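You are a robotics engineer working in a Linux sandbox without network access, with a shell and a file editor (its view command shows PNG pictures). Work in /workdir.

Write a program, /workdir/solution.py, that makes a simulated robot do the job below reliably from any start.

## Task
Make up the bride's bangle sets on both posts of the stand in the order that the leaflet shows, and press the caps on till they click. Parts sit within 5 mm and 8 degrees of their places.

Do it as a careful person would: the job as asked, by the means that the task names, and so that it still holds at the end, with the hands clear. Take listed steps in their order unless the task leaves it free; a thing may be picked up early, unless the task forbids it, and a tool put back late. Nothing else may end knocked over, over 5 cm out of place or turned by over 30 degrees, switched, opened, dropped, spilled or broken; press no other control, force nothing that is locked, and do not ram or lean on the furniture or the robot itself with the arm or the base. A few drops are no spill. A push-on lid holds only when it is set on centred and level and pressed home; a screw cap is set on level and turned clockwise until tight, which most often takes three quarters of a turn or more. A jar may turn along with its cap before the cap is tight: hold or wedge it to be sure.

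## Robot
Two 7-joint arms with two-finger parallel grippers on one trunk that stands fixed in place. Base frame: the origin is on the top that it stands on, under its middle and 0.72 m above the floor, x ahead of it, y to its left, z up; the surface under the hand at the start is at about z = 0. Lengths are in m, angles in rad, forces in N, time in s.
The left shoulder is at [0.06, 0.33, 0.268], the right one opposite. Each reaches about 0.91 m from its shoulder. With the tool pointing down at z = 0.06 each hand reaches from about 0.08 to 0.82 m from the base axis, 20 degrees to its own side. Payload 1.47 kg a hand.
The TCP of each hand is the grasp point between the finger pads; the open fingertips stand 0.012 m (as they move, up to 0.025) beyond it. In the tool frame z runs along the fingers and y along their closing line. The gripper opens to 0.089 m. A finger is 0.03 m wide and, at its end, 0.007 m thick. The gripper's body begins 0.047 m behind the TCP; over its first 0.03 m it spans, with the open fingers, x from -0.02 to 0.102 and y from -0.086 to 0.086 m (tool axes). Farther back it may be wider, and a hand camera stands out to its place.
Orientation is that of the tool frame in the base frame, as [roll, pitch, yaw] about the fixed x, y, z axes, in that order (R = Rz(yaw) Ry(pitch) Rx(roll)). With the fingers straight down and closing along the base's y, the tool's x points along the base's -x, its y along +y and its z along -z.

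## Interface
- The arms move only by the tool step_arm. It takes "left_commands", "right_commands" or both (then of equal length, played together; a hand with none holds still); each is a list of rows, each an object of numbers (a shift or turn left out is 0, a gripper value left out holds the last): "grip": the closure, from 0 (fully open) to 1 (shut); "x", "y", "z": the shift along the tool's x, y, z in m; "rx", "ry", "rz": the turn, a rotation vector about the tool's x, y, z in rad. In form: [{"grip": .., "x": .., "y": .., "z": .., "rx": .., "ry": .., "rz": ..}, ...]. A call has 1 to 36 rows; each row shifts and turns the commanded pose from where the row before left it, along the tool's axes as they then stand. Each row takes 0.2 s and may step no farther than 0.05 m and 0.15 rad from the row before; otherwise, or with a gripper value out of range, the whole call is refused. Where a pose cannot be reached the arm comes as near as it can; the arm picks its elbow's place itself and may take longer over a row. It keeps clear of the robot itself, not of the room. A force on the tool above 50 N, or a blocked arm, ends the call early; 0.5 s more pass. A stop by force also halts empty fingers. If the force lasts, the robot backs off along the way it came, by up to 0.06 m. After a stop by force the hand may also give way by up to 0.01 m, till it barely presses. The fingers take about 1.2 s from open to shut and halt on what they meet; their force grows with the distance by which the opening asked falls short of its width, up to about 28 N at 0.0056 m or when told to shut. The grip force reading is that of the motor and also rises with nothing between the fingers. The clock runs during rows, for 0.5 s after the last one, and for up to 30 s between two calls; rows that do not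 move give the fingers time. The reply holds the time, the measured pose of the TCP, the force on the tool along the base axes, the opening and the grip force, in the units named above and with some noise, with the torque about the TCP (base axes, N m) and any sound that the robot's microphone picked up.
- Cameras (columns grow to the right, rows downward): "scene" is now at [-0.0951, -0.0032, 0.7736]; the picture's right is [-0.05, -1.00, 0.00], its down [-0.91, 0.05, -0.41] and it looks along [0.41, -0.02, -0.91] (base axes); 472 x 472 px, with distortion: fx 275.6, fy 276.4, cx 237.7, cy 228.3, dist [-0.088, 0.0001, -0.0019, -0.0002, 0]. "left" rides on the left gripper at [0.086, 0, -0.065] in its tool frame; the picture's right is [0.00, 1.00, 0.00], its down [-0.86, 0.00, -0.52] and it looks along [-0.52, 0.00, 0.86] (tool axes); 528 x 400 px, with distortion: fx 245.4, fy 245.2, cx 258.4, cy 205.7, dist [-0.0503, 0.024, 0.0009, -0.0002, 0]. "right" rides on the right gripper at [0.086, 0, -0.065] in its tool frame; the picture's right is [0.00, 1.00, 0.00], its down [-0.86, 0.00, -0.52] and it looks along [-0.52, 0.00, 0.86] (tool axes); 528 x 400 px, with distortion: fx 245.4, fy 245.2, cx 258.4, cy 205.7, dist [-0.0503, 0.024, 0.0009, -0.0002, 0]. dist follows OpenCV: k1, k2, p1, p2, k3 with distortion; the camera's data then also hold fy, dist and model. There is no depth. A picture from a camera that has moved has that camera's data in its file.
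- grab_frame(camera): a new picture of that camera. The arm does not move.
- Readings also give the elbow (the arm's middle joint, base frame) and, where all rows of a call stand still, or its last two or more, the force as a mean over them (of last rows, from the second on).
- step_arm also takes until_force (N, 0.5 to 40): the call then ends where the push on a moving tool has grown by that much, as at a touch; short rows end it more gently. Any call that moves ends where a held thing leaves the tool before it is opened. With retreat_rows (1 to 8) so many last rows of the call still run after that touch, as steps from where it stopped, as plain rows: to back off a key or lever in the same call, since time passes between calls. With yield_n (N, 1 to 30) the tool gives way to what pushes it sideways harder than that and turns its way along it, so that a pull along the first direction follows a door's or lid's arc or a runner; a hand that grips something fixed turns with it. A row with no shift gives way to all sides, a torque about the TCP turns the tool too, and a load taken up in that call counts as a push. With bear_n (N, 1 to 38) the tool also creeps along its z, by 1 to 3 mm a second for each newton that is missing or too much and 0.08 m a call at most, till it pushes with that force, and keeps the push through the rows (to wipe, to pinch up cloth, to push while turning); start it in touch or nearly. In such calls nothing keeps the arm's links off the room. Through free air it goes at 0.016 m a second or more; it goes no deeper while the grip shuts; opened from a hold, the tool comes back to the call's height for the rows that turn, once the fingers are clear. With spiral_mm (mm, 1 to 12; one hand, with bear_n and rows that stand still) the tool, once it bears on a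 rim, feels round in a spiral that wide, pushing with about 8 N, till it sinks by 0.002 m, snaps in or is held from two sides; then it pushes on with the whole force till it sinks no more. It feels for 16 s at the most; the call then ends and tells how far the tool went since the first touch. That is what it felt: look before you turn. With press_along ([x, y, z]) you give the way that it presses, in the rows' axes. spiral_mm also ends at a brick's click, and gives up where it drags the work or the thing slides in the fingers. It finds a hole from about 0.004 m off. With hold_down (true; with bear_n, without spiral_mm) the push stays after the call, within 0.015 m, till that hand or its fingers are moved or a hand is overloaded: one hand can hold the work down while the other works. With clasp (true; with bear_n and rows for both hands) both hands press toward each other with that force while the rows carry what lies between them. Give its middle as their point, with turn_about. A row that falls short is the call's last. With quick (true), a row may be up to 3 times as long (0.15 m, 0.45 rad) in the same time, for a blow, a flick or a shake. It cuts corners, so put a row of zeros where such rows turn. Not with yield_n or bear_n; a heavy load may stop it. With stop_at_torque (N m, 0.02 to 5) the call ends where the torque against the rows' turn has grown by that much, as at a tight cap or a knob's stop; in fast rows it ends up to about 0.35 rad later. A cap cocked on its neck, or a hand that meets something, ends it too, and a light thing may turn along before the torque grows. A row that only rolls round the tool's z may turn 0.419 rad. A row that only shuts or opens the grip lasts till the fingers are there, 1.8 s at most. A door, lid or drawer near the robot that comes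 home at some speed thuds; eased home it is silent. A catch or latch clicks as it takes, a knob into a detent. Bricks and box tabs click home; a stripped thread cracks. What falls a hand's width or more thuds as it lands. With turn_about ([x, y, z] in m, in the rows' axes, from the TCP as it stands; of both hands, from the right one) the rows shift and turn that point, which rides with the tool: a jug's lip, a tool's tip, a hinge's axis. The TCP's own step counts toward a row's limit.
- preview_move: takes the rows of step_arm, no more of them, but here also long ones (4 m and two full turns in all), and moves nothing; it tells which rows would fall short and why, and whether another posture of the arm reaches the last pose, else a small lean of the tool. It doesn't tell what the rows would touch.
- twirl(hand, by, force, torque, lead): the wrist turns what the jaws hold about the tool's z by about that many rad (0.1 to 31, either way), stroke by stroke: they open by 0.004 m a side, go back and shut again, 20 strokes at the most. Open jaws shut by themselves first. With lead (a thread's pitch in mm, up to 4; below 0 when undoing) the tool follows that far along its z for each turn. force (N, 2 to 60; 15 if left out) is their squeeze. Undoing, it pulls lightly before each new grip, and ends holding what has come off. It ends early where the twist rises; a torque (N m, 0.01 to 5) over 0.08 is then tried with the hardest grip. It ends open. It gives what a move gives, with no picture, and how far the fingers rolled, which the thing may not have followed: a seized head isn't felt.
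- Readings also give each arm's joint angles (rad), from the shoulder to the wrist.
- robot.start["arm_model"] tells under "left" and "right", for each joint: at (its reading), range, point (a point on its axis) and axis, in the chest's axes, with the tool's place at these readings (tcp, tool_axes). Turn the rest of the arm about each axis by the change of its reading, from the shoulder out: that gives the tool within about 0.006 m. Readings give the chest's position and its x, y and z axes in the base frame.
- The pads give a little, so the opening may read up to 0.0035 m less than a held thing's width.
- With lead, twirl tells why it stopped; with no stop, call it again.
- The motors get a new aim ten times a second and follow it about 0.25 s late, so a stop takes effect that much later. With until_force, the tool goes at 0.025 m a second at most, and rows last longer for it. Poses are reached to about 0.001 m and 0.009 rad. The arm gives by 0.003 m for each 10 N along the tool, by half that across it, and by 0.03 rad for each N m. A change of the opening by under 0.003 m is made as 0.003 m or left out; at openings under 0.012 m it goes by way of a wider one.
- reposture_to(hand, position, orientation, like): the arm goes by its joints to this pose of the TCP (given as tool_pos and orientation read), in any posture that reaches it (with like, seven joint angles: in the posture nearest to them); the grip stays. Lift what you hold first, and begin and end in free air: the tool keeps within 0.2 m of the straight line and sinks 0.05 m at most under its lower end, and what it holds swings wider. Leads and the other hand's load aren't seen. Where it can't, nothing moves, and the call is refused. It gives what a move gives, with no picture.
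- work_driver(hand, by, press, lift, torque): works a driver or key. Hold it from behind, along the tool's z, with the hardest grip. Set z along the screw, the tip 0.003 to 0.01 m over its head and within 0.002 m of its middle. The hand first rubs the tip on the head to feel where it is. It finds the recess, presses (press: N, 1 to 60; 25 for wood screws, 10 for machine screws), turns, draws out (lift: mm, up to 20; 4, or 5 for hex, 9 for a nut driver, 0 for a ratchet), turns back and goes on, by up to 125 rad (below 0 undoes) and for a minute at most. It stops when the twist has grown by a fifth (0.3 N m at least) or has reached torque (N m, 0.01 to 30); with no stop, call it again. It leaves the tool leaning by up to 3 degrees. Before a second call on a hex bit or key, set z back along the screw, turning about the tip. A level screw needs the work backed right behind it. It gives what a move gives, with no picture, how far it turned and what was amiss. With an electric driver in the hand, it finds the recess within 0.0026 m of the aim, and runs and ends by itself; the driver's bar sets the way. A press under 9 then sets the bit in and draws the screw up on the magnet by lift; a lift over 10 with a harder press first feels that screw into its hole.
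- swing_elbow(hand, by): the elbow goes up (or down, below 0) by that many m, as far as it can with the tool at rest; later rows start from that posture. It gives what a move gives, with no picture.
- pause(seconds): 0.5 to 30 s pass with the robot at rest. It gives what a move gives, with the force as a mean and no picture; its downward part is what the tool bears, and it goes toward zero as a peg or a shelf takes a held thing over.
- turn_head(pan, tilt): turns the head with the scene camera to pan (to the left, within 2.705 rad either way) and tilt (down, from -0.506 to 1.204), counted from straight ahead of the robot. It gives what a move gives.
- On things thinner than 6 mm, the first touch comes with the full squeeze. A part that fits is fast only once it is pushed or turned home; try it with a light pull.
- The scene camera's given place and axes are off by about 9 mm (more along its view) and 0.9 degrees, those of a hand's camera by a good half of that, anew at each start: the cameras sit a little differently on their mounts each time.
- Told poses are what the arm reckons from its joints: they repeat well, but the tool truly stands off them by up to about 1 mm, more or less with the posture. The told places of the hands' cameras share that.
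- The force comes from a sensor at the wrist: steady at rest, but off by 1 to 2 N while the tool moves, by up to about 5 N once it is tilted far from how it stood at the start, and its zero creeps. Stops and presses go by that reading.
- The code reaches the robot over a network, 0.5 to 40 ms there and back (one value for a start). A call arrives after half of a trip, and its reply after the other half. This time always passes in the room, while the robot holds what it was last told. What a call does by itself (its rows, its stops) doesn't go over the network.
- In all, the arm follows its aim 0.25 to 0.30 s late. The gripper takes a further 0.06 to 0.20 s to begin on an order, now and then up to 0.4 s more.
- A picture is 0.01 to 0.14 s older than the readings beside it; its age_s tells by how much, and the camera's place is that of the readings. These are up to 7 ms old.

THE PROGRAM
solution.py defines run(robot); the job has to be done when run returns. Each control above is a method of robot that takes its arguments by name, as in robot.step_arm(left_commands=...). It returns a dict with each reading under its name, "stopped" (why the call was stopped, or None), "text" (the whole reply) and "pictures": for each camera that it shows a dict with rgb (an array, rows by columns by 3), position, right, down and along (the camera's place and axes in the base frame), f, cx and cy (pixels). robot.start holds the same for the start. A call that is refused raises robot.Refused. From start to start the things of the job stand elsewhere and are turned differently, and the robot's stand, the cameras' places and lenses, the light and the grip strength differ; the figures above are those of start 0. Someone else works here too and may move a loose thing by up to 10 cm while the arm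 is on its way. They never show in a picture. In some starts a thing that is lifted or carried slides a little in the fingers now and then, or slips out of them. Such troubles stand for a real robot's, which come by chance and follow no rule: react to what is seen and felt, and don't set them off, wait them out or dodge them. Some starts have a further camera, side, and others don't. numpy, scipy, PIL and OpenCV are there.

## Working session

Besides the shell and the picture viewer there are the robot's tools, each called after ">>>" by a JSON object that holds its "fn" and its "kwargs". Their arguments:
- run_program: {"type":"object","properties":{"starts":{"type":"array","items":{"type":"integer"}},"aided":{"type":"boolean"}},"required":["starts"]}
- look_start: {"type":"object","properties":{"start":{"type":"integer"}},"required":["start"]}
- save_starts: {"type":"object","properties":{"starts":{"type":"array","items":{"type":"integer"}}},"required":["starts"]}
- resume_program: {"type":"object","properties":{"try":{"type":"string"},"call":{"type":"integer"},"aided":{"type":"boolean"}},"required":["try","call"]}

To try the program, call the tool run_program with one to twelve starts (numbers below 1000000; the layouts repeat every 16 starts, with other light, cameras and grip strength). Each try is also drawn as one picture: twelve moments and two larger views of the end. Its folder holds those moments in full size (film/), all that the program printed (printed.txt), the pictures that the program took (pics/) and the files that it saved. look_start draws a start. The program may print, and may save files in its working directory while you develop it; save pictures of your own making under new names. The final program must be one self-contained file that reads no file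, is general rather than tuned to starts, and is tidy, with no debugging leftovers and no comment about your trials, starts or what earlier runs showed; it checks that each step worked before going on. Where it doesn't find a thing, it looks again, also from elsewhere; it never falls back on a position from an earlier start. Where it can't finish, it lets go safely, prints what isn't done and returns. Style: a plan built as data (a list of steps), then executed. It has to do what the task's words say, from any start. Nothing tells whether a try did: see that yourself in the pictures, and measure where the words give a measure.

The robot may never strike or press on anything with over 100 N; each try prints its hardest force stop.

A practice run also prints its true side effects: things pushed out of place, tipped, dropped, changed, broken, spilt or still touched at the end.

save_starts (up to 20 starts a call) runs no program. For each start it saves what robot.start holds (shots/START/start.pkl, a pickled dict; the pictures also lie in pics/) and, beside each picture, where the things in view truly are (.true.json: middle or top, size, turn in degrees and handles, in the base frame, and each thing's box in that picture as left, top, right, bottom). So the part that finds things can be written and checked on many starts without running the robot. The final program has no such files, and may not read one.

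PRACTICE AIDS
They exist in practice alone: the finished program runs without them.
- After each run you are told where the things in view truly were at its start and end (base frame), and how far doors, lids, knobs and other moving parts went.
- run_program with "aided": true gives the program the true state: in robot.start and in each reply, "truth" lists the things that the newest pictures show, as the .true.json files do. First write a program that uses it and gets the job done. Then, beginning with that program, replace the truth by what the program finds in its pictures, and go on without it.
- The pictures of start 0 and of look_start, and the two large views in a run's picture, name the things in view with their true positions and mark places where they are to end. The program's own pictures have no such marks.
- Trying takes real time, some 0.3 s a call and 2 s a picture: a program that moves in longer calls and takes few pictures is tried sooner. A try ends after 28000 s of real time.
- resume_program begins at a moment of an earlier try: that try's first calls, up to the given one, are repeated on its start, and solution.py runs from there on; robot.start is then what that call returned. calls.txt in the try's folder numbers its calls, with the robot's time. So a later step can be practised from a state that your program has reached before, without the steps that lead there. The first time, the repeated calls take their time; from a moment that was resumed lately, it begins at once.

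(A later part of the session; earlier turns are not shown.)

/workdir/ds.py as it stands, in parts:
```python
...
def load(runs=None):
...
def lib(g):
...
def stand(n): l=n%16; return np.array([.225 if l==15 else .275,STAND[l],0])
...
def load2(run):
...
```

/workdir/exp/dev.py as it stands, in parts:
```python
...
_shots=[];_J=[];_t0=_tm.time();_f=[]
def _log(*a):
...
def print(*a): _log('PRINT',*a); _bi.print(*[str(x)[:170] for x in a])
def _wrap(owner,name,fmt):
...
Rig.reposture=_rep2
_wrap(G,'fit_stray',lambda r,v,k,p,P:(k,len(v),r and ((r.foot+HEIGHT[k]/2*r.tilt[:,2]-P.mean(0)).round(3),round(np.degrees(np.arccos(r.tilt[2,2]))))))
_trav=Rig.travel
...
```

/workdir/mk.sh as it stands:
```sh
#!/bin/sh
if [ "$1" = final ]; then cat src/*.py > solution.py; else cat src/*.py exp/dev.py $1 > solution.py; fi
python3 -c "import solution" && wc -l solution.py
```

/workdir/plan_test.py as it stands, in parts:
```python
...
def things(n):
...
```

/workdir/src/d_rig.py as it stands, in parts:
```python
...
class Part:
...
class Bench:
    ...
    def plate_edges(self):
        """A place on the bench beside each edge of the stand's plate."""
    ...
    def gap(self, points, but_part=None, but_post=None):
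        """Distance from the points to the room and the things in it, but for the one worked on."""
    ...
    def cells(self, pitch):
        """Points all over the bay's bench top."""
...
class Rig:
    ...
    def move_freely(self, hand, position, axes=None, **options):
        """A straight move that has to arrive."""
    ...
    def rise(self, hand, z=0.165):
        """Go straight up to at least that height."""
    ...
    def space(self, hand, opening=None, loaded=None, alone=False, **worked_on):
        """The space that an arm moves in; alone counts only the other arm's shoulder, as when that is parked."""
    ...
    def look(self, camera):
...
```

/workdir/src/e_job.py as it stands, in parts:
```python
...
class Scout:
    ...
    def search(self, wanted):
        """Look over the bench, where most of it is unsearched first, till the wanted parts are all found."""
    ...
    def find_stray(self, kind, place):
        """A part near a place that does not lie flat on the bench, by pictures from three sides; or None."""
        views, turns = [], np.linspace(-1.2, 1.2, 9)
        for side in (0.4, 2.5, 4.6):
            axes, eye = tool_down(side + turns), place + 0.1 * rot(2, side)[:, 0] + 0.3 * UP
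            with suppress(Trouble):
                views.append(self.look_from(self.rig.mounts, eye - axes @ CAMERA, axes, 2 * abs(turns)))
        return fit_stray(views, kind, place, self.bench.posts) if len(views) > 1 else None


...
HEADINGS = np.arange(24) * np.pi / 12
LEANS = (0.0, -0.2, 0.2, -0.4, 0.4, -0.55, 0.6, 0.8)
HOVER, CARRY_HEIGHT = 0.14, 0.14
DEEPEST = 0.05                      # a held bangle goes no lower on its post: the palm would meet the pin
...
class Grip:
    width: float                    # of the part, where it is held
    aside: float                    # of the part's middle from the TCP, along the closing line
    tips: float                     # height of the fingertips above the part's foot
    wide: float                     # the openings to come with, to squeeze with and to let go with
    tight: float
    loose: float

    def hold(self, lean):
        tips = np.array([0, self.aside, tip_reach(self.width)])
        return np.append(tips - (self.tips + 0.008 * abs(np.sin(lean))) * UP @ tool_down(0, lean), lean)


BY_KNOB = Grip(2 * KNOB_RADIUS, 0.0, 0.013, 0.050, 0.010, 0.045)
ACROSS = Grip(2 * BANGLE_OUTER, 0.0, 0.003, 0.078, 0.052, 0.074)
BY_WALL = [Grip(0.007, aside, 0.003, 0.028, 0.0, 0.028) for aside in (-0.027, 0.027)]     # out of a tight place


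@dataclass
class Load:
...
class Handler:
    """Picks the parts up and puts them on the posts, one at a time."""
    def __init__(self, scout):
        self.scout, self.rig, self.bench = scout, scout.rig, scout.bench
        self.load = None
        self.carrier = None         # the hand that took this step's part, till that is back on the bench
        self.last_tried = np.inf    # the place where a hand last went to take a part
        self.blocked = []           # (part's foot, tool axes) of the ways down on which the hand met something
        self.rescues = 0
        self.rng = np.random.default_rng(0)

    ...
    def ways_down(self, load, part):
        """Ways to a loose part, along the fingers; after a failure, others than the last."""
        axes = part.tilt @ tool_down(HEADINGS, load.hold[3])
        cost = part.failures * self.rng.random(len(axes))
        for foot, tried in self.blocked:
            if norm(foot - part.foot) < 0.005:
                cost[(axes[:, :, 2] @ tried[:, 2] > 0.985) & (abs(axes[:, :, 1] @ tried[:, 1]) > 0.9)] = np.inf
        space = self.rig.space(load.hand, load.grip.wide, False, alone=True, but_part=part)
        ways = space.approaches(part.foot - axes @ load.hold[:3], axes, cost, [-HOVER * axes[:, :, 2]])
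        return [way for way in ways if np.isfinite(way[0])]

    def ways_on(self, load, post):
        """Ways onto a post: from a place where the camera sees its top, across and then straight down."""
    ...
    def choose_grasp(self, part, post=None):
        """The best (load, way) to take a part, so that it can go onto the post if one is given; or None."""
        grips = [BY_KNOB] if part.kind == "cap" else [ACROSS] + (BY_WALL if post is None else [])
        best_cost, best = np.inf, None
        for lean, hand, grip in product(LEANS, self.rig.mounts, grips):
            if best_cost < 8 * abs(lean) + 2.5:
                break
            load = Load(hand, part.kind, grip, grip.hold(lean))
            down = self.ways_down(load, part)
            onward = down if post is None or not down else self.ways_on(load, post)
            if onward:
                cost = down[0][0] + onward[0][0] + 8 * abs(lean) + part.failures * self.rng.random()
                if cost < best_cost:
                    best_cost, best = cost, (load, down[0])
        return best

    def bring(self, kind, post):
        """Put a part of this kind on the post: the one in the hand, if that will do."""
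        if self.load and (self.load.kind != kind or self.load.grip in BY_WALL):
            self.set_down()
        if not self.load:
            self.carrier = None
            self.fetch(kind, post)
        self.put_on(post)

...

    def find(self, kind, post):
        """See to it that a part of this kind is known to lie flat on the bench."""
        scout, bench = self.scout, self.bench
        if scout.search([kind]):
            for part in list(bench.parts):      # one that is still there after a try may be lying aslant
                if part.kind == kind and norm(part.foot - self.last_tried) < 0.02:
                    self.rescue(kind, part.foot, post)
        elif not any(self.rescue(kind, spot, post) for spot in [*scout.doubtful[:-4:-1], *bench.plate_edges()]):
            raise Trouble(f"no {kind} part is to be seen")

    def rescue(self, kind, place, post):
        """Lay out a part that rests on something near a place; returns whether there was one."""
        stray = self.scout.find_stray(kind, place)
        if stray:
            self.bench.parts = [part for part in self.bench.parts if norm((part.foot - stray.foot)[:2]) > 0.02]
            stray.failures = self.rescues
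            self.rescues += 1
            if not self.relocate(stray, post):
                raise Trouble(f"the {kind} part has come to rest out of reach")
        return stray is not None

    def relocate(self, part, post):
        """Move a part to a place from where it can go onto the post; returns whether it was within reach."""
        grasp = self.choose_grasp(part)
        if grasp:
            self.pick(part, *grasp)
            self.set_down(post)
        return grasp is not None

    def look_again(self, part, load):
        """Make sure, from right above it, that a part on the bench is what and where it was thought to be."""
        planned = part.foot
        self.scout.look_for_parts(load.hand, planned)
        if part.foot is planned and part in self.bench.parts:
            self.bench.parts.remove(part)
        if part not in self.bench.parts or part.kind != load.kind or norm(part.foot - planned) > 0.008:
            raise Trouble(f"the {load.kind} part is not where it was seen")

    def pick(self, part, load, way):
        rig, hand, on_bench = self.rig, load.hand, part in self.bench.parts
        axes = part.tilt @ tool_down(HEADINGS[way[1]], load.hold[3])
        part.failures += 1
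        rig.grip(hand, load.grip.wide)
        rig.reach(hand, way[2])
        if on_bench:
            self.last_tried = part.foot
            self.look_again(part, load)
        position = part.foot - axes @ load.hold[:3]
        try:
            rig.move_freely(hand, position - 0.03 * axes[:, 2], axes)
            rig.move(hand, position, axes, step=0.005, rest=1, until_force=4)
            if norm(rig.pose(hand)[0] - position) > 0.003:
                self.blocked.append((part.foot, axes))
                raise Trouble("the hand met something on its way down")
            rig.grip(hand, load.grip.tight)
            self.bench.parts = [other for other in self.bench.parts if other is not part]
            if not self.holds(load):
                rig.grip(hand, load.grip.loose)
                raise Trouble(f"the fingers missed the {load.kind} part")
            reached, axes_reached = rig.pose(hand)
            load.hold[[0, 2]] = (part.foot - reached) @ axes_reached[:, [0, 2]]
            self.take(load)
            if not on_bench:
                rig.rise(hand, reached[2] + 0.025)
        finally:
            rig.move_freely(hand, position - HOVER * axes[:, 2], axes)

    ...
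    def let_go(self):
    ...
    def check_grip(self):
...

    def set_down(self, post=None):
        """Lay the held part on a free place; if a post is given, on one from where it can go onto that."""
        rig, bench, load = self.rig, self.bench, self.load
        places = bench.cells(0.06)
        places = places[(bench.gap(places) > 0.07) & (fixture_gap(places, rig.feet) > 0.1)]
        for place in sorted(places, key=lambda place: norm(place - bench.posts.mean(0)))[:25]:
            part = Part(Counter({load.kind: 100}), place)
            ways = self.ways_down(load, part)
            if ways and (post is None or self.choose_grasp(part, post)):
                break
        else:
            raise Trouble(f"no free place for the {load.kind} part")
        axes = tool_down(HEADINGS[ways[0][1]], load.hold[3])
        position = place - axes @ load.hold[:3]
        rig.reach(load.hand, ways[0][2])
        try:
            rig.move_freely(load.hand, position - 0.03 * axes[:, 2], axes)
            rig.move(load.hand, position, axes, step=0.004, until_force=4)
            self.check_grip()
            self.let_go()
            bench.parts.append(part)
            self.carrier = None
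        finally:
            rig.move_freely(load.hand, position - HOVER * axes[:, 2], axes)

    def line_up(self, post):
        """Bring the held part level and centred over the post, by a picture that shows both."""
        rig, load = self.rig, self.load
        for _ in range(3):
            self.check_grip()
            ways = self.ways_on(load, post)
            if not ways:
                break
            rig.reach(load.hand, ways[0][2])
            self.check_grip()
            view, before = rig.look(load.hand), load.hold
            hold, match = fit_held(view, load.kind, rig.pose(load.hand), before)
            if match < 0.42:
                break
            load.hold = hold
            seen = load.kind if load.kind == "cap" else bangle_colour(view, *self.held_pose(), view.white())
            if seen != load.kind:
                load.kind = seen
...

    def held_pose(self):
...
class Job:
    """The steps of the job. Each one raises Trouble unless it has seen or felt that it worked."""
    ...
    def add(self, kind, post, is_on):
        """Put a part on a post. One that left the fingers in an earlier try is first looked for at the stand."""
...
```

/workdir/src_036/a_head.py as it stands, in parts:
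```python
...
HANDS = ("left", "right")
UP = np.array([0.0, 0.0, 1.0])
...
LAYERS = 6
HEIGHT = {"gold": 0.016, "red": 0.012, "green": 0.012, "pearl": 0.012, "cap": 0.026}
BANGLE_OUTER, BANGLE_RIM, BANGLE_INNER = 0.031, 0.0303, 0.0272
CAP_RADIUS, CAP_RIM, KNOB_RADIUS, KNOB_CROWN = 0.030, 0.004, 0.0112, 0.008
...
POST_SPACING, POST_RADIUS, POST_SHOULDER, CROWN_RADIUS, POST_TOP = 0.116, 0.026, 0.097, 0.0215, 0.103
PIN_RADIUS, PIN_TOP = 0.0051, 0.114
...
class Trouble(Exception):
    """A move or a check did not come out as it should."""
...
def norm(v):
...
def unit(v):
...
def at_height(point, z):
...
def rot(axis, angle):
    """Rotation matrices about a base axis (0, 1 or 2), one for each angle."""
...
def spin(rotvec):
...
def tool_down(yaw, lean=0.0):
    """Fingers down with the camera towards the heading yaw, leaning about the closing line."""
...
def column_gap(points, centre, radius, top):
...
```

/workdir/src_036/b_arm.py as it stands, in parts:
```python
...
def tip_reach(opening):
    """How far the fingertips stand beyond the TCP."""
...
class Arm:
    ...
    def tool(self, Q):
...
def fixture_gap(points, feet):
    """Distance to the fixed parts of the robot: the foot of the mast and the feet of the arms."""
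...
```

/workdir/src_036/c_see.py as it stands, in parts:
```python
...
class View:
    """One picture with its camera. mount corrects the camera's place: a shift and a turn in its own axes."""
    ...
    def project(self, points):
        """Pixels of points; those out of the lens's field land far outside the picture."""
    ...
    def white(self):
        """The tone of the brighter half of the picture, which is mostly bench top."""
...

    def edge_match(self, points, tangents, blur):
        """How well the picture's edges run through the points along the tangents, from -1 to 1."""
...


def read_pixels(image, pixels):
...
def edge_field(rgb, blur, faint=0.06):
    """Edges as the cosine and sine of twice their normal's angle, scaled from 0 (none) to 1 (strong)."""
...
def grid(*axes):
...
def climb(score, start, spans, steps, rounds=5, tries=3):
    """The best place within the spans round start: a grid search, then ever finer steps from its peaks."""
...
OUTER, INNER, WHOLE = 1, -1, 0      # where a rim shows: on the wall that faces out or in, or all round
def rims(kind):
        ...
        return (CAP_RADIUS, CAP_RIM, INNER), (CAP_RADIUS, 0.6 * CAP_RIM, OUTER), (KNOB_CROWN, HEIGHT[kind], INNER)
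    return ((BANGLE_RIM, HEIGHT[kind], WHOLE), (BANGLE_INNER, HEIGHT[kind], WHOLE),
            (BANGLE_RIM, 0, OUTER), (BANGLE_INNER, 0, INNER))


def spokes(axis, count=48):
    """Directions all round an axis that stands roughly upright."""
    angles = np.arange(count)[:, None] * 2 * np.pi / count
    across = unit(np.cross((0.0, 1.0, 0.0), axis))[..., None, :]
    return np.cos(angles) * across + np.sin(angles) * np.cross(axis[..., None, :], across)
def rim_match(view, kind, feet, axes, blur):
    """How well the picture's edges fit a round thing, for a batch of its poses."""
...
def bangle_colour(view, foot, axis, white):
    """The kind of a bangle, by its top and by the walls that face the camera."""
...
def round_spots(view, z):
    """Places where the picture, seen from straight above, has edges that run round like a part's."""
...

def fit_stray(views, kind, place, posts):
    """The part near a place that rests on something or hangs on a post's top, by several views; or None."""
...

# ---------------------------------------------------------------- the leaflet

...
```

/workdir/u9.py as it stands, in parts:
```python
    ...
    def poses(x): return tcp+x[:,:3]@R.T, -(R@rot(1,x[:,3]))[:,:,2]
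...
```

View /workdir/v/a.jpg

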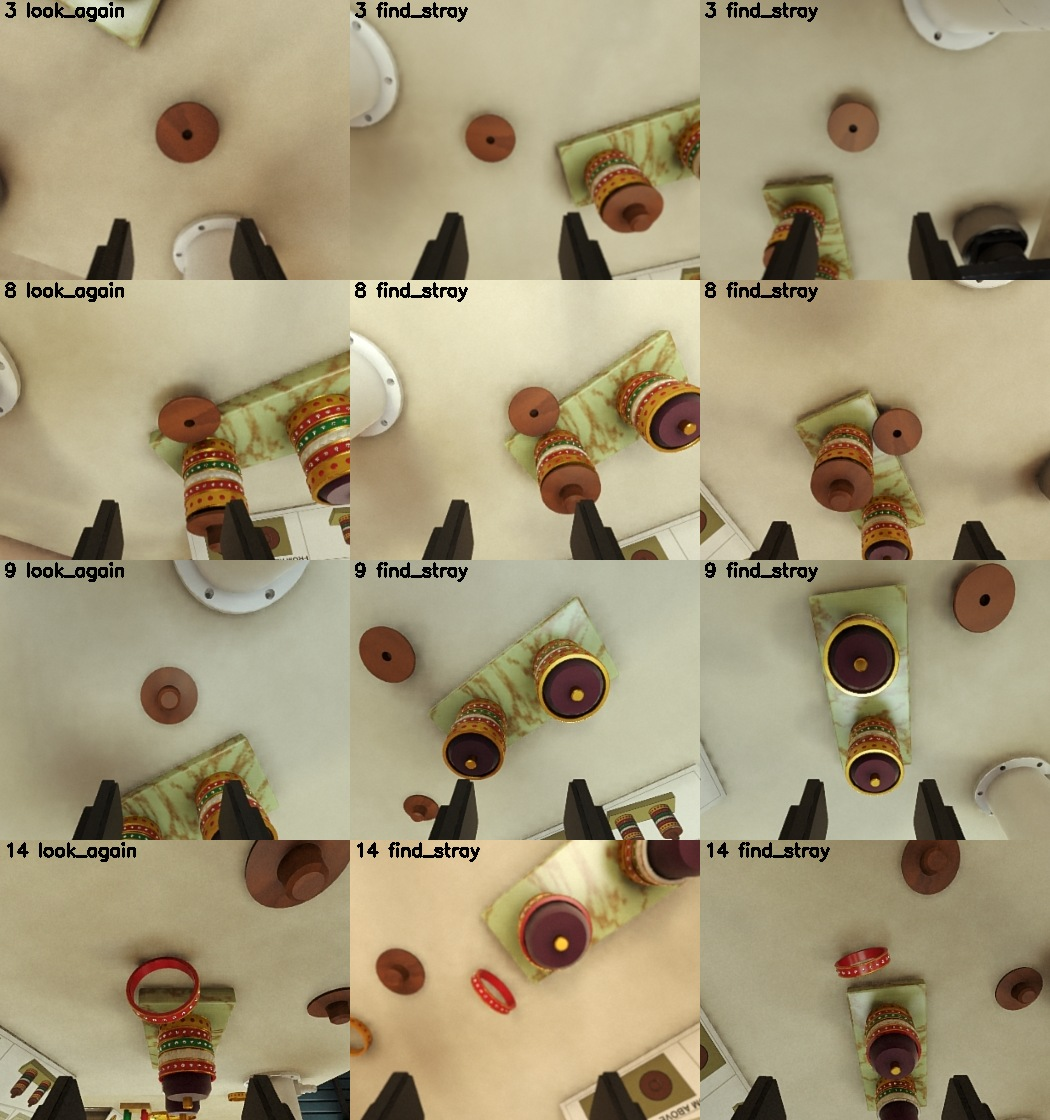

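```bash
cd /workdir && rm -rf src_038 && cp -r src src_038 && ./mk.sh final && cat > strayset.py <<'E'
from ds import *
import re
out=[]
for d in sorted(glob.glob('runs/0*')):
    try: L=open(d+'/log.txt').read().split('\n')
    except FileNotFoundError: continue
    if not any('fit_stray' in l for l in L): continue
    try: S=load2(d[5:])
    except Exception as e: print(d,'skip',e); continue
    if not S[-1]['truth'] and not S[0]['truth']: continue
    last=None; seen=set()
    for l in L:
        w=l.split()
        if len(w)>3 and w[2]=='look': last=int(w[3])
        if len(w)>4 and w[2]=='fit_stray' and w[4]=='3':
            T=S[last-2:last+1]; place=np.mean([s['pic']['position'] for s in T],0)*(1,1,0); kind=w[3]
            name=dict(cap='post cap',gold='kara bangle',pearl='pearl bangle').get(kind,'lac bangle')
            tr={tuple(t['centre']):t['tilt'] for s in T for t in s['truth'] if t['name']==name}
            P=T[0]['posts']
            odd=[(c,t) for c,t in tr.items() if np.linalg.norm((np.array(c)-place)[:2])<.17 and (3<t<177 or kind=='cap' and t>3 or c[2]>.015 and np.linalg.norm((P-c)[:,:2],axis=1).min()>.005)]
            key=(kind,tuple(place.round(2)),tuple(t for c,t in odd))
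            if key in seen: continue
            seen.add(key)
            out.append(dict(run=d[5:],n=last,kind=kind,place=place,posts=P,odd=odd,shots=[(s['pic'],s['mount']) for s in T]))
pickle.dump(out,open('stray.pkl','wb')); print(len(out),sum(bool(o['odd']) for o in out),sum(o['kind']=='cap' for o in out))
E
python3 strayset.py
cat > t40.py <<'E'
from ds import *
import sys,time
from multiprocessing import Pool
lib(globals())
D=pickle.load(open('stray.pkl','rb'))
def one(i):
    o=D[i]; t=time.process_time(); r=fit_stray([View(*s) for s in o['shots']],o['kind'],o['place'],o['posts']); t=time.process_time()-t
    if r is None: return i,('ok-' if not o['odd'] else 'MISS'),t,[(np.round(np.array(c)-o['place'],3).tolist(),a) for c,a in o['odd']]
    mid=r.foot+HEIGHT[r.kind]/2*r.tilt[:,2]; a=np.degrees(np.arccos(r.tilt[2,2])); a=180-a if 'up' in r.kind else a
    for c,b in o['odd']:
        if norm(mid-c)<.004 and min(abs(a-b),abs(180-a-b) if o['kind']!='cap' else 99)<8: return i,'ok+',t,(r.kind,round(norm(mid-c)*1e3,1),round(a),b)
    return i,'WRONG',t,(r.kind,mid.round(3),round(a),o['odd'])
if __name__=='__main__':
    I=[i for i in range(len(D)) if len(sys.argv)<2 or sys.argv[1] in D[i]['kind']+D[i]['run']]
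    R=Pool(2).map(one,I); print(Counter(r[1] for r in R),'max t %.0f mean %.0f'%(max(r[2] for r in R),np.mean([r[2] for r in R])))
    for i,v,t,x in R:
        if v[:2]!='ok' or len(sys.argv)>1 and v=='ok+': print(i,D[i]['run'],D[i]['n'],D[i]['kind'],v,x)
E
time python3 t40.py
```

```text
1614 solution.py
runs/037_start60811 skip (31, 30)
81 52 12
Still running in the background as job /tmp/bash_jobs.1000/3900334b67f8 (pid 8863).
```

```bash
cat /tmp/bash_jobs.1000/3900334b67f8/stdout /tmp/bash_jobs.1000/3900334b67f8/stderr | cut -c1-220; env | grep -i thread
```

```text
1614 solution.py
runs/037_start60811 skip (31, 30)
81 52 12
Counter({'ok+': 33, 'ok-': 29, 'MISS': 12, 'WRONG': 7}) max t 30 mean 18
6 016_start12 86 red MISS [([-0.144, 0.047, 0.031], 90)]
7 016_start12 101 red MISS [([0.012, 0.015, 0.031], 90)]
8 016_start12 123 red MISS [([-0.144, 0.046, 0.031], 90)]
10 016_start12 204 red MISS [([-0.144, 0.046, 0.031], 90)]
19 016_start8 111 cap WRONG ('cap', array([ 0.17, -0.14,  0.03]), 34, [((0.169, -0.151, 0.017), 132)])
20 016_start8 114 cap WRONG ('cap', array([ 0.17, -0.17,  0.04]), 6, [((0.172, -0.174, 0.013), 180)])
37 038_start14 86 red MISS [([0.023, -0.149, 0.031], 90)]
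38 038_start14 106 red MISS [([0.0, -0.002, 0.031], 90)]
40 038_start14 112 red MISS [([0.022, -0.02, 0.031], 90)]
43 038_start14 121 red MISS [([-0.047, -0.15, 0.031], 90)]
45 038_start14 192 red MISS [([0.002, -0.027, 0.031], 90)]
49 038_start3 61 pearl MISS [([-0.161, -0.002, 0.009], 175)]
54 038_start3 111 cap WRONG ('cap', array([ 0.19, -0.2 ,  0.04]), 5, [((0.186, -0.199, 0.013), 180)])
72 038_start9 45 green MISS [([-0.097, 0.027, 0.009], 174)]
73 038_start9 58 pearl MISS [([-0.132, 0.002, 0.009], 5)]
77 038_start9 101 cap WRONG ('cap', array([ 0.15, -0.6 ,  0.03]), 4, [((0.15, -0.603, 0.013), 180)])
78 038_start9 104 cap WRONG ('cap', array([ 0.15, -0.6 ,  0.03]), 4, [((0.15, -0.603, 0.013), 180)])
79 038_start9 107 cap WRONG ('cap', array([ 0.15, -0.6 ,  0.03]), 3, [((0.15, -0.603, 0.013), 180)])
80 038_start9 110 cap WRONG ('cap', array([ 0.15, -0.6 ,  0.03]), 3, [((0.15, -0.603, 0.013), 180)])

real	13m7.756s
user	24m14.148s
sys	0m4.628s
```

```bash
cd /workdir && python3 - <<'E'
def sub(f,a,b):
    s=open(f).read(); assert s.count(a)==1,(f,a,s.count(a)); open(f,'w').write(s.replace(a,b))
sub('src/a_head.py','''HEIGHT = {"gold": 0.016, "red": 0.012, "green": 0.012, "pearl": 0.012, "cap": 0.026}
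''','''BANGLES, UPTURNED = ("gold", "red", "green", "pearl"), "upturned cap"
HEIGHT = {"gold": 0.016, "red": 0.012, "green": 0.012, "pearl": 0.012, "cap": 0.026, UPTURNED: 0.026}
''')
C='src/c_see.py'
sub(C,'''    return ((BANGLE_RIM, HEIGHT[kind], WHOLE), (BANGLE_INNER''','''    if kind == UPTURNED:
        return (CAP_RADIUS, HEIGHT[kind], WHOLE), (PIN_RADIUS, HEIGHT[kind], WHOLE)
    return ((BANGLE_RIM, HEIGHT[kind], WHOLE), (BANGLE_INNER''')
sub(C,'''    """Directions all round an axis that stands roughly upright."""
    angles = np.arange(count)[:, None] * 2 * np.pi / count
    across = unit(np.cross((0.0, 1.0, 0.0), axis))[..., None, :]''','''    """Directions all round an axis."""
    angles = np.arange(count)[:, None] * 2 * np.pi / count
    across = unit(np.cross((1e-6, 1.0, 1e-6), axis))[..., None, :]''')
s=open(C).read(); a=s.index('def fit_stray'); b=s.index('# ---------------------------------------------------------------- the leaflet')
s=s[:a]+'''def waist(kind):
    """How high above its foot a part is widest."""
    return {"cap": CAP_RIM / 2, UPTURNED: HEIGHT[kind] - CAP_RIM / 2}.get(kind, HEIGHT[kind] / 2)


def stray_guesses(views, kind, place, posts):
    """Batches of poses, the best of each worth a closer look: the middle of a waist and turns about x and y."""
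    for view in views:
        for spot in round_spots(view, 0.012):
            if norm(spot - place) < 0.17:
                ray = view.eye - at_height(spot, 0.02)
                for z in (0.02, 0.04):
                    yield np.append(view.eye + ray * (z - view.eye[2]) / ray[2], (0, 0))[None]
    out = spokes(UP)
    for post, (aside, z, tilt) in product(posts, ((0.0135, 0.093, 0.9), (0.007, 0.101, 0.35))):
        yield np.hstack([post + aside * out + z * UP, tilt * np.cross(UP, out)[:, :2]])
    if kind in BANGLES:             # standing on its edge, where all views show something at its top
        along = np.arange(-0.16, 0.16, 0.0025)
        tops = at_height(place, 2 * BANGLE_RIM) + grid(along, along, 0.0).reshape(-1, 3)
        detail = np.min([view.detail(tops) for view in views], 0)
        detail *= norm(tops[:, None, :2] - posts[:, :2]).min(1) > 0.05
        yield np.array([np.append(top - BANGLE_RIM * UP, np.pi / 2 * turn[:2])
                        for top in tops[np.argsort(-detail)[:400]] for turn in out[:24:2]])


def fit_stray(views, kind, place, posts):
    """How well a part near a place fits that lies askew or hangs on a post's top, and that part or None."""
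    def foot_and_tilt(poses):
        tilts = spin(np.insert(poses[..., 3:], 2, 0, -1))
        return poses[..., :3] - waist(kind) * tilts[..., 2], tilts

    def score(poses, coarse):
        feet, tilts = foot_and_tilt(poses)
        return np.mean([rim_match(view, kind, feet, tilts[..., 2], 1.5 if coarse else 0.8) for view in views], 0)

    best_match, best = 0.44, None
    for guesses in stray_guesses(views, kind, place, posts):
        pose = guesses[score(guesses, True).argmax()]
        pose, match = climb(score, pose, (.006, .006, .008, .4, .4), (.002, .002, .004, .2, .2))
        if match < best_match - 0.05:
            continue
        pose, match = climb(score, pose, (.002, .002, .004, .35, .35), (.001, .001, .002, .07, .07))
        foot, tilt = foot_and_tilt(pose)
        colours = [bangle_colour(view, foot, tilt[:, 2], view.white()) for view in views]
        if match > best_match and (kind in colours or kind not in BANGLES) and is_astray(kind, foot, tilt[:, 2], posts):
            best_match, best = match, Part(Counter({kind: 1}), foot, tilt)
    return best_match, best


def is_astray(kind, foot, axis, posts):
    """Whether a part can be in this pose, and is then neither flat on the bench nor properly on a post."""
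    rim = foot + (kind == UPTURNED) * waist(kind) * axis + BANGLE_RIM * spokes(axis)
    post = min(posts, key=lambda post: norm(post - foot))
    possible = column_gap(rim, post, POST_RADIUS, POST_TOP).min() > -0.002 and min(foot[2], *rim[:, 2]) > -0.003
    on_post = norm((post - foot)[:2]) < 0.02 and (kind not in BANGLES or rim[:, 2].max() < POST_SHOULDER)
    return possible and not on_post and rim[:, 2].max() > 0.009


'''+s[b:]
open(C,'w').write(s)
sub(C,'''    def edge_match(self''','''    def detail(self, points):
        """How much the picture shows round the points, from 0 (a bare surface) to 1."""
        strength = cv2.GaussianBlur(norm(edge_field(self.rgb, 1.2)), (0, 0), 3)
        return read_pixels(strength[..., None], self.project(points))[..., 0]

    def edge_match(self''')
sub('src/e_job.py','''        return fit_stray(views, kind, place, self.bench.posts) if len(views) > 1 else None
''','''        if len(views) < 2:
            return None
        shapes = [kind] if kind in BANGLES else [kind, UPTURNED]
        return max((fit_stray(views, shape, place, self.bench.posts) for shape in shapes), key=lambda fit: fit[0])[1]
''')
sub('t40.py',"r=fit_stray([View(*s) for s in o['shots']],o['kind'],o['place'],o['posts']);","V=[View(*s) for s in o['shots']]; F=[fit_stray(V,k,o['place'],o['posts']) for k in [o['kind']]+[UPTURNED]*(o['kind']=='cap')]; r=max(F,key=lambda f:f[0])[1]; M=[round(float(f[0]),2) for f in F];")
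sub('t40.py',"round(a),b)","round(a),b,M)")
sub('t40.py',"round(a),o['odd'])","round(a),o['odd'],M)")
sub('t40.py',"sys.argv[1] in D[i]['kind']+D[i]['run']","sys.argv[1] in D[i]['kind']+D[i]['run']+str(D[i]['odd'])")
E
time python3 t40.py cap | cut -c1-200;  time python3 t40.py "), 90)" | cut -c1-200
```

```text
Counter({'ok+': 7, 'WRONG': 3, 'ok-': 2}) max t 39 mean 34
19 016_start8 111 cap ok+ ('upturned cap', np.float64(0.8), 133, 132, [0.51, 0.75])
20 016_start8 114 cap ok+ ('upturned cap', np.float64(0.7), 178, 180, [0.54, 0.78])
54 038_start3 111 cap ok+ ('upturned cap', np.float64(0.5), 178, 180, [0.47, 0.75])
67 038_start8 141 cap WRONG ('upturned cap', array([ 0.21, -0.17,  0.01]), 178, [], [0.44, 0.68])
68 038_start8 167 cap WRONG ('upturned cap', array([ 0.21, -0.17,  0.01]), 176, [], [0.44, 0.7])
69 038_start8 177 cap WRONG ('upturned cap', array([ 0.21, -0.17,  0.01]), 178, [], [0.44, 0.7])
77 038_start9 101 cap ok+ ('upturned cap', np.float64(0.7), 178, 180, [0.55, 0.79])
78 038_start9 104 cap ok+ ('upturned cap', np.float64(1.0), 178, 180, [0.54, 0.79])
79 038_start9 107 cap ok+ ('upturned cap', np.float64(0.8), 178, 180, [0.55, 0.79])
80 038_start9 110 cap ok+ ('upturned cap', np.float64(1.0), 178, 180, [0.54, 0.79])
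Counter({'ok+': 7, 'WRONG': 1, 'MISS': 1}) max t 29 mean 24
6 016_start12 86 red ok+ ('red', np.float64(3.7), 90, 90, [0.47])
7 016_start12 101 red ok+ ('red', np.float64(2.0), 90, 90, [0.61])
8 016_start12 123 red WRONG ('red', array([ 0.13, -0.07,  0.04]), 90, [((0.131, -0.069, 0.031), 90)], [0.46])
10 016_start12 204 red ok+ ('red', np.float64(3.3), 90, 90, [0.47])
37 038_start14 86 red ok+ ('red', np.float64(2.6), 89, 90, [0.5])
38 038_start14 106 red ok+ ('red', np.float64(0.9), 89, 90, [0.53])
40 038_start14 112 red ok+ ('red', np.float64(0.9), 90, 90, [0.54])
43 038_start14 121 red MISS [([-0.047, -0.15, 0.031], 90)]
45 038_start14 192 red ok+ ('red', np.float64(1.1), 90, 90, [0.55])
real	3m27.180s
user	6m42.022s
sys	0m1.380s

real	2m2.672s
user	3m39.824s
sys	0m1.347s
```

```bash
cd /workdir && python3 - <<'E'
def sub(f,a,b):
    s=open(f).read(); assert s.count(a)==1,(f,a,s.count(a)); open(f,'w').write(s.replace(a,b))
def between(f,a,b,new):
    s=open(f).read(); i=s.index(a); j=s.index(b,i); open(f,'w').write(s[:i]+new+s[j:])
J='src/e_job.py'
sub(J,'''HOVER, CARRY_HEIGHT''','''EDGE_ON = (-1.4, 1.7)               # leans with the fingers nearly in a part's plane
TOPPLING = 0.83                     # a part let go at this tilt falls flat; an upturned cap rests on rim and knob
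HOVER, CARRY_HEIGHT''')
sub(J,'''    loose: float

    def hold(self, lean):
        tips = np.array([0, self.aside, tip_reach(self.width)])''','''    loose: float
    beyond: float = 0.0             # how much farther the fingers reach, along their length

    def hold(self, lean):
        tips = np.array([0, self.aside, tip_reach(self.width) - self.beyond])''')
sub(J,'''     # out of a tight place
''','''     # out of a tight place
BY_RIM = {kind: Grip(0.061, 0.0, waist(kind) - 0.005, 0.078, 0.050, 0.078, 0.007) for kind in HEIGHT}   # to turn over
''')
sub(J,'''        cost = part.failures * self.rng.random(len(axes))
''','''        cost = part.failures * self.rng.random(len(axes)) + abs(axes[:, 2, 1])
''')
sub(J,'''        grips = [BY_KNOB] if part.kind == "cap" else [ACROSS] + (BY_WALL if post is None else [])
''','''        grips = [ACROSS] + (BY_WALL if post is None else [])
        grips = {"cap": [BY_KNOB], UPTURNED: [BY_RIM[UPTURNED]]}.get(part.kind, grips)
''')
sub(J,'''    def bring(self, kind, post):''','''    def turning_grasp(self, part):
        """The best (load, way) to take a steeply tilted part edge on, so that it can be toppled; or None."""
        if part.tilt[2, 2] > (0.8 if part.kind == UPTURNED else 0.35):
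            return None
        grip = BY_RIM[part.kind]
        loads = [Load(hand, part.kind, grip, grip.hold(lean)) for hand, lean in product(self.rig.mounts, EDGE_ON)]
        grasps = [(load, way) for load in loads for way in self.ways_down(load, part)[:1]]
        return min(grasps, key=lambda grasp: grasp[1][0], default=None)

    def bring(self, kind, post):''')
sub(J,"self.load.grip in BY_WALL","self.load.grip not in (ACROSS, BY_KNOB)")
between(J,'    def find(self, kind, post):','    def look_again','''    def find(self, kind, post):
        """See to it that a part of this kind is known to lie flat on the bench."""
        scout, bench = self.scout, self.bench
        if scout.search([kind]):        # one that is still there after a try may be lying askew
            places = [part.foot for part in bench.parts if part.kind == kind and norm(part.foot - self.tried) < 0.045]
        else:
            places = [*scout.doubtful[:-4:-1], *bench.plate_edges()]
        if any(self.rescue(kind, place, post) for place in places):
            scout.search([kind])
        if all(part.kind != kind for part in bench.parts):
            raise Trouble(f"no {kind} part is to be seen")

    def rescue(self, kind, place, post):
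        """Lay out a part that has come to rest askew near a place; returns whether there was one."""
        bench = self.bench
        for moves in range(5):
            stray = self.scout.find_stray(kind, place)
            if not stray:
                return moves > 0
            bench.parts = [part for part in bench.parts if part.kind != kind or norm(part.foot - stray.foot) > 0.05]
            stray.failures = self.rescues
            self.rescues += 1
            laid = self.relocate(stray, post)
            if not laid:
                raise Trouble(f"the {kind} part has come to rest out of reach")
            self.rescues = 0
            if laid in bench.parts:
                return True
            place = at_height(laid.foot, 0)
        raise Trouble(f"the {kind} part will not lie flat")

    def relocate(self, part, post):
        """Move a part to a better place; returns it as it was left there, or None if it is out of reach."""
        grasp = self.turning_grasp(part) or self.choose_grasp(part)
        if not grasp:
            return None
        self.pick(part, *grasp)
        return self.set_down(post)

''')
sub(J,"self.last_tried = np.inf    #","self.tried = np.inf         #")
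sub(J,"self.last_tried = part.foot","self.tried = part.foot")
sub(J,'''        for foot, tried in self.blocked:
            if norm(foot - part.foot) < 0.005:
                cost[(axes[:, :, 2] @ tried[:, 2] > 0.985) & (abs(axes[:, :, 1] @ tried[:, 1]) > 0.9)] = np.inf''','''        for foot, before in self.blocked:
            if norm(foot - part.foot) < 0.005:
                cost[(axes[:, :, 2] @ before[:, 2] > 0.985) & (abs(axes[:, :, 1] @ before[:, 1]) > 0.9)] = np.inf''')
between(J,'    def set_down(self','    def line_up','''    def layings(self, place):
        """The poses in which the held part can be left at a place. An upturned cap is righted in two moves."""
        kind = self.load.kind
        if self.load.grip is not BY_RIM[kind]:
            return [Part(Counter({kind: 100}), place)]
        over = kind == UPTURNED and self.load.hold[3] in EDGE_ON
        tilts = rot(2, HEADINGS[::3]) @ rot(1, np.pi - TOPPLING if over else TOPPLING)
        middle = at_height(place, BANGLE_OUTER * np.sin(TOPPLING) + 0.001)
        return [Part(Counter({kind: 1}), middle - waist(kind) * tilt[:, 2], tilt) for tilt in tilts]

    def can_go_on(self, part, post):
        """Whether the held part, once left in this pose, can be taken for its next move."""
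        if self.load.grip is not BY_RIM[part.kind]:
            return post is None or self.choose_grasp(part, post) is not None
        if self.load.hold[3] in EDGE_ON:
            return True
        grasp = self.turning_grasp(part)
        return grasp is not None and grasp[1][0] < 2.5

    def set_down(self, post=None):
        """Leave the held part on a free place, from where it can go onto the post if one is given; returns it."""
        rig, bench, load = self.rig, self.bench, self.load
        places = bench.cells(0.06)
        places = places[(bench.gap(places) > 0.07) & (fixture_gap(places, rig.feet) > 0.1)]
        places = places[np.argsort(norm(places - bench.posts.mean(0)))[:40]]
        for part in (part for place in places for part in self.layings(place)):
            ways = self.ways_down(load, part)
            if ways and self.can_go_on(part, post):
                break
        else:
            raise Trouble(f"no free place for the {load.kind} part")
        axes = part.tilt @ tool_down(HEADINGS[ways[0][1]], load.hold[3])
        position = part.foot - axes @ load.hold[:3]
        rig.reach(load.hand, ways[0][2])
        try:
            rig.move_freely(load.hand, position - 0.03 * axes[:, 2], axes)
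            rig.move(load.hand, position, axes, step=0.004, until_force=4)
            self.check_grip()
            self.let_go()
            if load.grip is not BY_RIM[load.kind]:
                bench.parts.append(part)
            self.carrier = None
        finally:
            rig.move_freely(load.hand, position - HOVER * axes[:, 2], axes)
        return part

''')
E
cat > t41.py <<'E'
from plan_test import *
def one(n):
    class R: start=pickle.load(open(f'shots/{n}/start.pkl','rb'))
    out=[]; rng=np.random.default_rng(n)
    for case in ('up','side','edge'):
        job=Job(R); rig=job.rig; b=job.bench; H=job.handler; rig.state=dict(rig.state)
        b.middle=stand(n); b.posts=b.middle+np.array([[0,-.058,0],[0,.058,0]]); b.parts,b.leaflet=things(n)
        rig.mounts=dict.fromkeys(['right'] if n in(7,9,15) else HANDS,0)
        if case!='edge': b.parts=[p for p in b.parts if p.kind=='cap'][:1]; b.stacks=(['gold','red','pearl','green','red','gold'],)*2
        else: b.parts=b.parts[1:]
        def setq(h,q):
            rig.state[h+'_joint angles']=q; (p,),(A,)=rig.arms[h].tool(q[None]); rig.state[h+'_tool_pos']=p; rig.state[h+'_orientation']=Rotation.from_matrix(A).as_euler('xyz')
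        def move(h,p,*a,**k): rig.state[h+'_tool_pos']=p
        def grip(h,o): rig.state[h+'_grip_width']=o if o>.055 else .06
        rig.reposture=setq; rig.rows=lambda *a,**k:None; rig.move=move; rig.grip=grip
        while True:
            f=b.middle+rng.uniform((-.13,-.2,0),(.13,.2,0))
            if b.gap(f[None])[0]>.04 and fixture_gap(f[None],rig.feet)[0]>.04: break
        kind='red' if case=='edge' else UPTURNED; a=dict(up=0,side=.83,edge=np.pi/2)[case]; T=rot(2,rng.uniform(0,6.28))@rot(1,a)
        p=Part(Counter({kind:1}),at_height(f,.031 if case=='edge' else .024)-waist(kind)*T[:,2],T); t=time.time(); s=case
        r0=rig.reach; L=[]
        def reach(h,tr): L.append('%s%.0f°g%.0f'%(h[0],np.degrees(np.arccos(-rig.arms[h].tool(tr[:1])[1][0,2,2])),rig.space(h,alone=True).gap(tr).min()*1e3)); r0(h,tr)
        rig.reach=reach
        try:
            for k in range(4):
                p=H.relocate(p,0)
                if p is None: s+=' UNREACHABLE'; break
                if kind=='red' or p.tilt[2,2]<0: break
                p=Part(p.votes,p.foot,rot(2,rng.normal(0,.2))@p.tilt)
            else: s+=' LOOP'
        except Trouble as e: s+=f' TROUBLE {e}'
        out.append(s+' '+' '.join(L)+' %.0fs'%(time.time()-t))
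    return f'{n}: '+' | '.join(out)
if __name__=='__main__':
    for r in Pool(2).map(one,range(16)): print(r)
E
time python3 t41.py
```

```text
0: up TROUBLE no clear route for the left arm l0°g33 l48°g-13 l35°g23 l54°g-15 1s | side TROUBLE no clear route for the left arm l37°g16 l59°g-13 l35°g23 l54°g-15 2s | edge TROUBLE no clear route for the left arm l7°g30 l52°g-11 1s
1: up lnan°g28 l48°g-13 r52°g22 r35°g-11 2s | side r35°g23 r54°g-15 1s | edge l18°g18 l35°g-9 0s
2: up r0°g16 r48°g-13 r33°g22 r54°g-15 3s | side l25°g22 l19°g-8 r33°g12 r54°g-15 3s | edge l7°g15 l50°g-8 2s
3: up TROUBLE no clear route for the right arm lnan°g34 l48°g-16 r50°g17 r37°g-13 2s | side r35°g20 r54°g-15 1s | edge r18°g31 r42°g-11 0s
4: up l0°g38 l48°g-16 l35°g23 l52°g-12 2s | side r35°g20 r54°g-15 1s | edge r7°g27 r50°g-8 0s
5: up l0°g24 l48°g-16 l35°g23 l52°g-12 1s | side l35°g23 l52°g-12 0s | edge r10°g14 r35°g-9 0s
6: up l0°g40 l48°g-16 l35°g22 l52°g-12 1s | side r48°g30 r48°g-13 r35°g23 r54°g-15 2s | edge r7°g44 r50°g-8 4s
7: up r0°g34 r48°g-13 r35°g23 r54°g-15 2s | side r35°g23 r54°g-15 0s | edge r18°g41 r35°g-9 0s
8: up l0°g34 l48°g-16 r42°g16 r54°g-15 2s | side r23°g21 r23°g-9 r35°g10 r54°g-15 2s | edge r10°g16 r33°g-6 0s
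9: up r0°g30 r48°g-16 r35°g23 r54°g-15 1s | side r37°g33 r37°g-13 r33°g26 r54°g-15 1s | edge r10°g57 r35°g-9 0s
10: up lnan°g54 l48°g-16 l35°g23 l52°g-12 1s | side l22°g23 l11°g-4 l35°g23 l52°g-12 1s | edge l31°g26 l35°g-9 0s
11: up l0°g27 l48°g-16 l35°g23 l54°g-15 2s | side l35°g23 l54°g-15 1s | edge l10°g38 l35°g-9 1s
12: up l0°g34 l48°g-16 l35°g21 l54°g-15 1s | side l35°g15 l54°g-15 0s | edge l17°g21 l53°g-11 0s
13: up l0°g43 l48°g-16 r50°g28 r35°g-11 1s | side r42°g11 r54°g-15 1s | edge l18°g22 l42°g-11 0s
14: up TROUBLE no clear route for the left arm l0°g25 l48°g-16 l42°g16 l54°g-15 1s | side TROUBLE no clear route for the left arm l22°g31 l11°g-4 l35°g14 l54°g-15 1s | edge l31°g30 l33°g-6 0s
15: up r32°g20 r19°g-8 r33°g26 r54°g-15 1s | side r52°g38 r37°g-13 0s | edge r31°g42 r50°g-8 0s/workdir/t41.py:22: RuntimeWarning: invalid value encountered in arccos
  def reach(h,tr): L.append('%s%.0f°g%.0f'%(h[0],np.degrees(np.arccos(-rig.arms[h].tool(tr[:1])[1][0,2,2])),rig.space(h,alone=True).gap(tr).min()*1e3)); r0(h,tr)
/workdir/t41.py:22: RuntimeWarning: invalid value encountered in arccos
  def reach(h,tr): L.append('%s%.0f°g%.0f'%(h[0],np.degrees(np.arccos(-rig.arms[h].tool(tr[:1])[1][0,2,2])),rig.space(h,alone=True).gap(tr).min()*1e3)); r0(h,tr)

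real	0m28.798s
user	0m50.877s
sys	0m1.331s
```

```bash
cd /workdir && python3 - <<'E'
def sub(f,a,b):
    s=open(f).read(); assert s.count(a)==1,(f,a,s.count(a)); open(f,'w').write(s.replace(a,b))
def between(f,a,b,new):
    s=open(f).read(); i=s.index(a); j=s.index(b,i); open(f,'w').write(s[:i]+new+s[j:])
J='src/e_job.py'
between(J,'    def set_down(self','        try:\n            rig.move_freely(load.hand, position - 0.03','''    def choose_laying(self, post):
        """A (pose, way) to leave the held part on a free place near the stand."""
        bench = self.bench
        places = bench.cells(0.06)
        places = places[(bench.gap(places) > 0.07) & (fixture_gap(places, self.rig.feet) > 0.1)]
        places = places[np.argsort(norm(places - bench.posts.mean(0)))[:30]]
        for most_awkward, place in product((1.5, np.inf), places):
            options = [(part, way) for part in self.layings(place) for way in self.ways_down(self.load, part)[:1]]
            for part, way in sorted(options, key=lambda option: option[1][0]):
                if way[0] < most_awkward and self.can_go_on(part, post):
                    return part, way
        raise Trouble(f"no free place for the {self.load.kind} part")

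    def set_down(self, post=None):
        """Leave the held part where it can go onto the post from, if one is given; returns it as it was left."""
        rig, bench, load = self.rig, self.bench, self.load
        part, way = self.choose_laying(post)
        axes = part.tilt @ tool_down(HEADINGS[way[1]], load.hold[3])
        position = part.foot - axes @ load.hold[:3]
        rig.reach(load.hand, way[2])
''')
sub('t41.py',"L.append('%s%.0f°g%.0f'%(h[0],np.degrees(np.arccos(-rig.arms[h].tool(tr[:1])[1][0,2,2])),rig.space(h,alone=True).gap(tr).min()*1e3))","L.append('%s%.0f°g%.0f'%(h[0],np.degrees(np.arccos(-.9999999*rig.arms[h].tool(tr[:1])[1][0,2,2])),rig.space(h,loaded=False,alone=True).gap(tr).min()*1e3))")
E
time python3 t41.py
```

```text
0: up l0°g33 l48°g35 l35°g23 l54°g33 1s | side l37°g16 l59°g37 l35°g23 l54°g33 2s | edge l7°g30 l50°g32 1s
1: up l0°g28 l48°g35 r52°g22 r35°g14 9s | side r35°g23 r52°g45 1s | edge l18°g18 l33°g20 1s
2: up r0°g16 r48°g29 r33°g22 r52°g45 2s | side l25°g22 l19°g39 l33°g26 l52°g30 3s | edge l7°g15 l52°g29 1s
3: up l0°g34 l48°g29 r42°g16 r52°g45 3s | side r35°g20 r52°g45 1s | edge r18°g31 r33°g26 1s
4: up l0°g38 l48°g29 r42°g16 r52°g45 3s | side r35°g20 r52°g45 1s | edge r7°g27 r50°g38 1s
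5: up l0°g24 l48°g29 r35°g23 r54°g33 1s | side l35°g23 l54°g33 1s | edge r10°g14 r33°g26 1s
6: up l0°g40 l48°g34 l35°g22 l52°g34 2s | side r48°g30 r48°g29 r35°g23 r54°g33 2s | edge r7°g44 r52°g32 1s
7: up r0°g34 r48°g35 r35°g23 r52°g45 3s | side r35°g23 r52°g45 0s | edge r18°g41 r33°g26 1s
8: up l0°g34 l48°g29 r42°g16 r54°g30 2s | side r23°g21 r23°g38 r42°g16 r54°g33 4s | edge r10°g16 r33°g26 1s
9: up r0°g30 r48°g35 r35°g23 r52°g45 2s | side r37°g33 r36°g35 r35°g23 r52°g45 2s | edge r10°g57 r33°g26 1s
10: up l0°g54 l48°g35 l35°g23 l54°g33 2s | side l22°g23 l2°g34 l50°g42 l37°g10 11s | edge l31°g26 l33°g26 4s
11: up l0°g27 l48°g45 r35°g19 r52°g45 3s | side l35°g23 l52°g27 1s | edge l10°g38 l33°g20 1s
12: up l0°g34 l48°g31 l35°g21 l54°g27 2s | side l35°g15 l54°g27 1s | edge l17°g21 l52°g34 0s
13: up l0°g43 l48°g36 l33°g26 l52°g35 1s | side r42°g11 r52°g37 0s | edge l18°g22 l33°g26 1s
14: up l0°g25 l48°g35 l35°g23 l54°g33 2s | side l22°g31 l11°g31 l35°g14 l54°g33 2s | edge l31°g30 l33°g26 1s
15: up r32°g20 r19°g52 r33°g26 r52°g45 1s | side r52°g38 r35°g17 10s | edge r31°g42 r50°g35 1s
real	0m51.716s
user	1m32.982s
sys	0m0.880s
```

```bash
cd /workdir && cat > exp/flip.py <<'E'

_lu=Handler.line_up; _n=Counter(); _rng=[]
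def _line_up(H,post):
    rig,b,load=H.rig,H.bench,H.load; h=load.hand
    if not _rng: _rng.append(np.random.default_rng(int(abs(rig.mounts['right'][0])*1e7)))
    _n[post]+=1
    if _n[post]<=(1,4)[post]:
        f=_rng[0].choice([.25,.4,.55,.65,.75,.85,.9])
        rig.reach(h,H.ways_on(load,post)[0][2]); p=rig.pose(h)[0]; d=(b.posts[post]-H.held_pose()[0])*(1,1,0)
        rig.move(h,p+f*d); rig.grip(h,load.grip.loose); rig.rise(h,.25); rig.grip(h,load.grip.tight)
        rig.look(h)
        _log('DROP',load.kind,post,f,[((np.array(t['centre'])-b.posts.mean(0)).round(3).tolist(),t['tilt']) for t in _shots[-1]['truth'] or [] if 'cap' in t['name']])
    return _lu(H,post)
Handler.line_up=_line_up
_p0=Job.plan
Job.plan=lambda s:[x for x in _p0(s) if 'thread' not in x.title]
_wrap(Handler,'choose_laying',lambda r,s,p:(s.load.hand,s.load.hold[3],r[0].kind,r[0].foot,round(np.degrees(np.arccos(r[0].tilt[2,2]))),round(float(r[1][0]),1)))
E
python3 - <<'E'
s=open('/workdir/exp/dev.py').read()
a=s.index("_wrap(G,'fit_stray'"); b=s.index('\n',a)
s=s[:a]+"_wrap(G,'fit_stray',lambda r,v,k,p,P:(k.replace(' ','_'),len(v),'%.2f'%r[0],r[1] and ((r[1].foot+HEIGHT[k]/2*r[1].tilt[:,2]-P.mean(0)).round(3),round(np.degrees(np.arccos(r[1].tilt[2,2]))))))"+s[b:]
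open('/workdir/exp/dev.py','w').write(s)
E
./mk.sh exp/flip.py
```

```text
1777 solution.py
```

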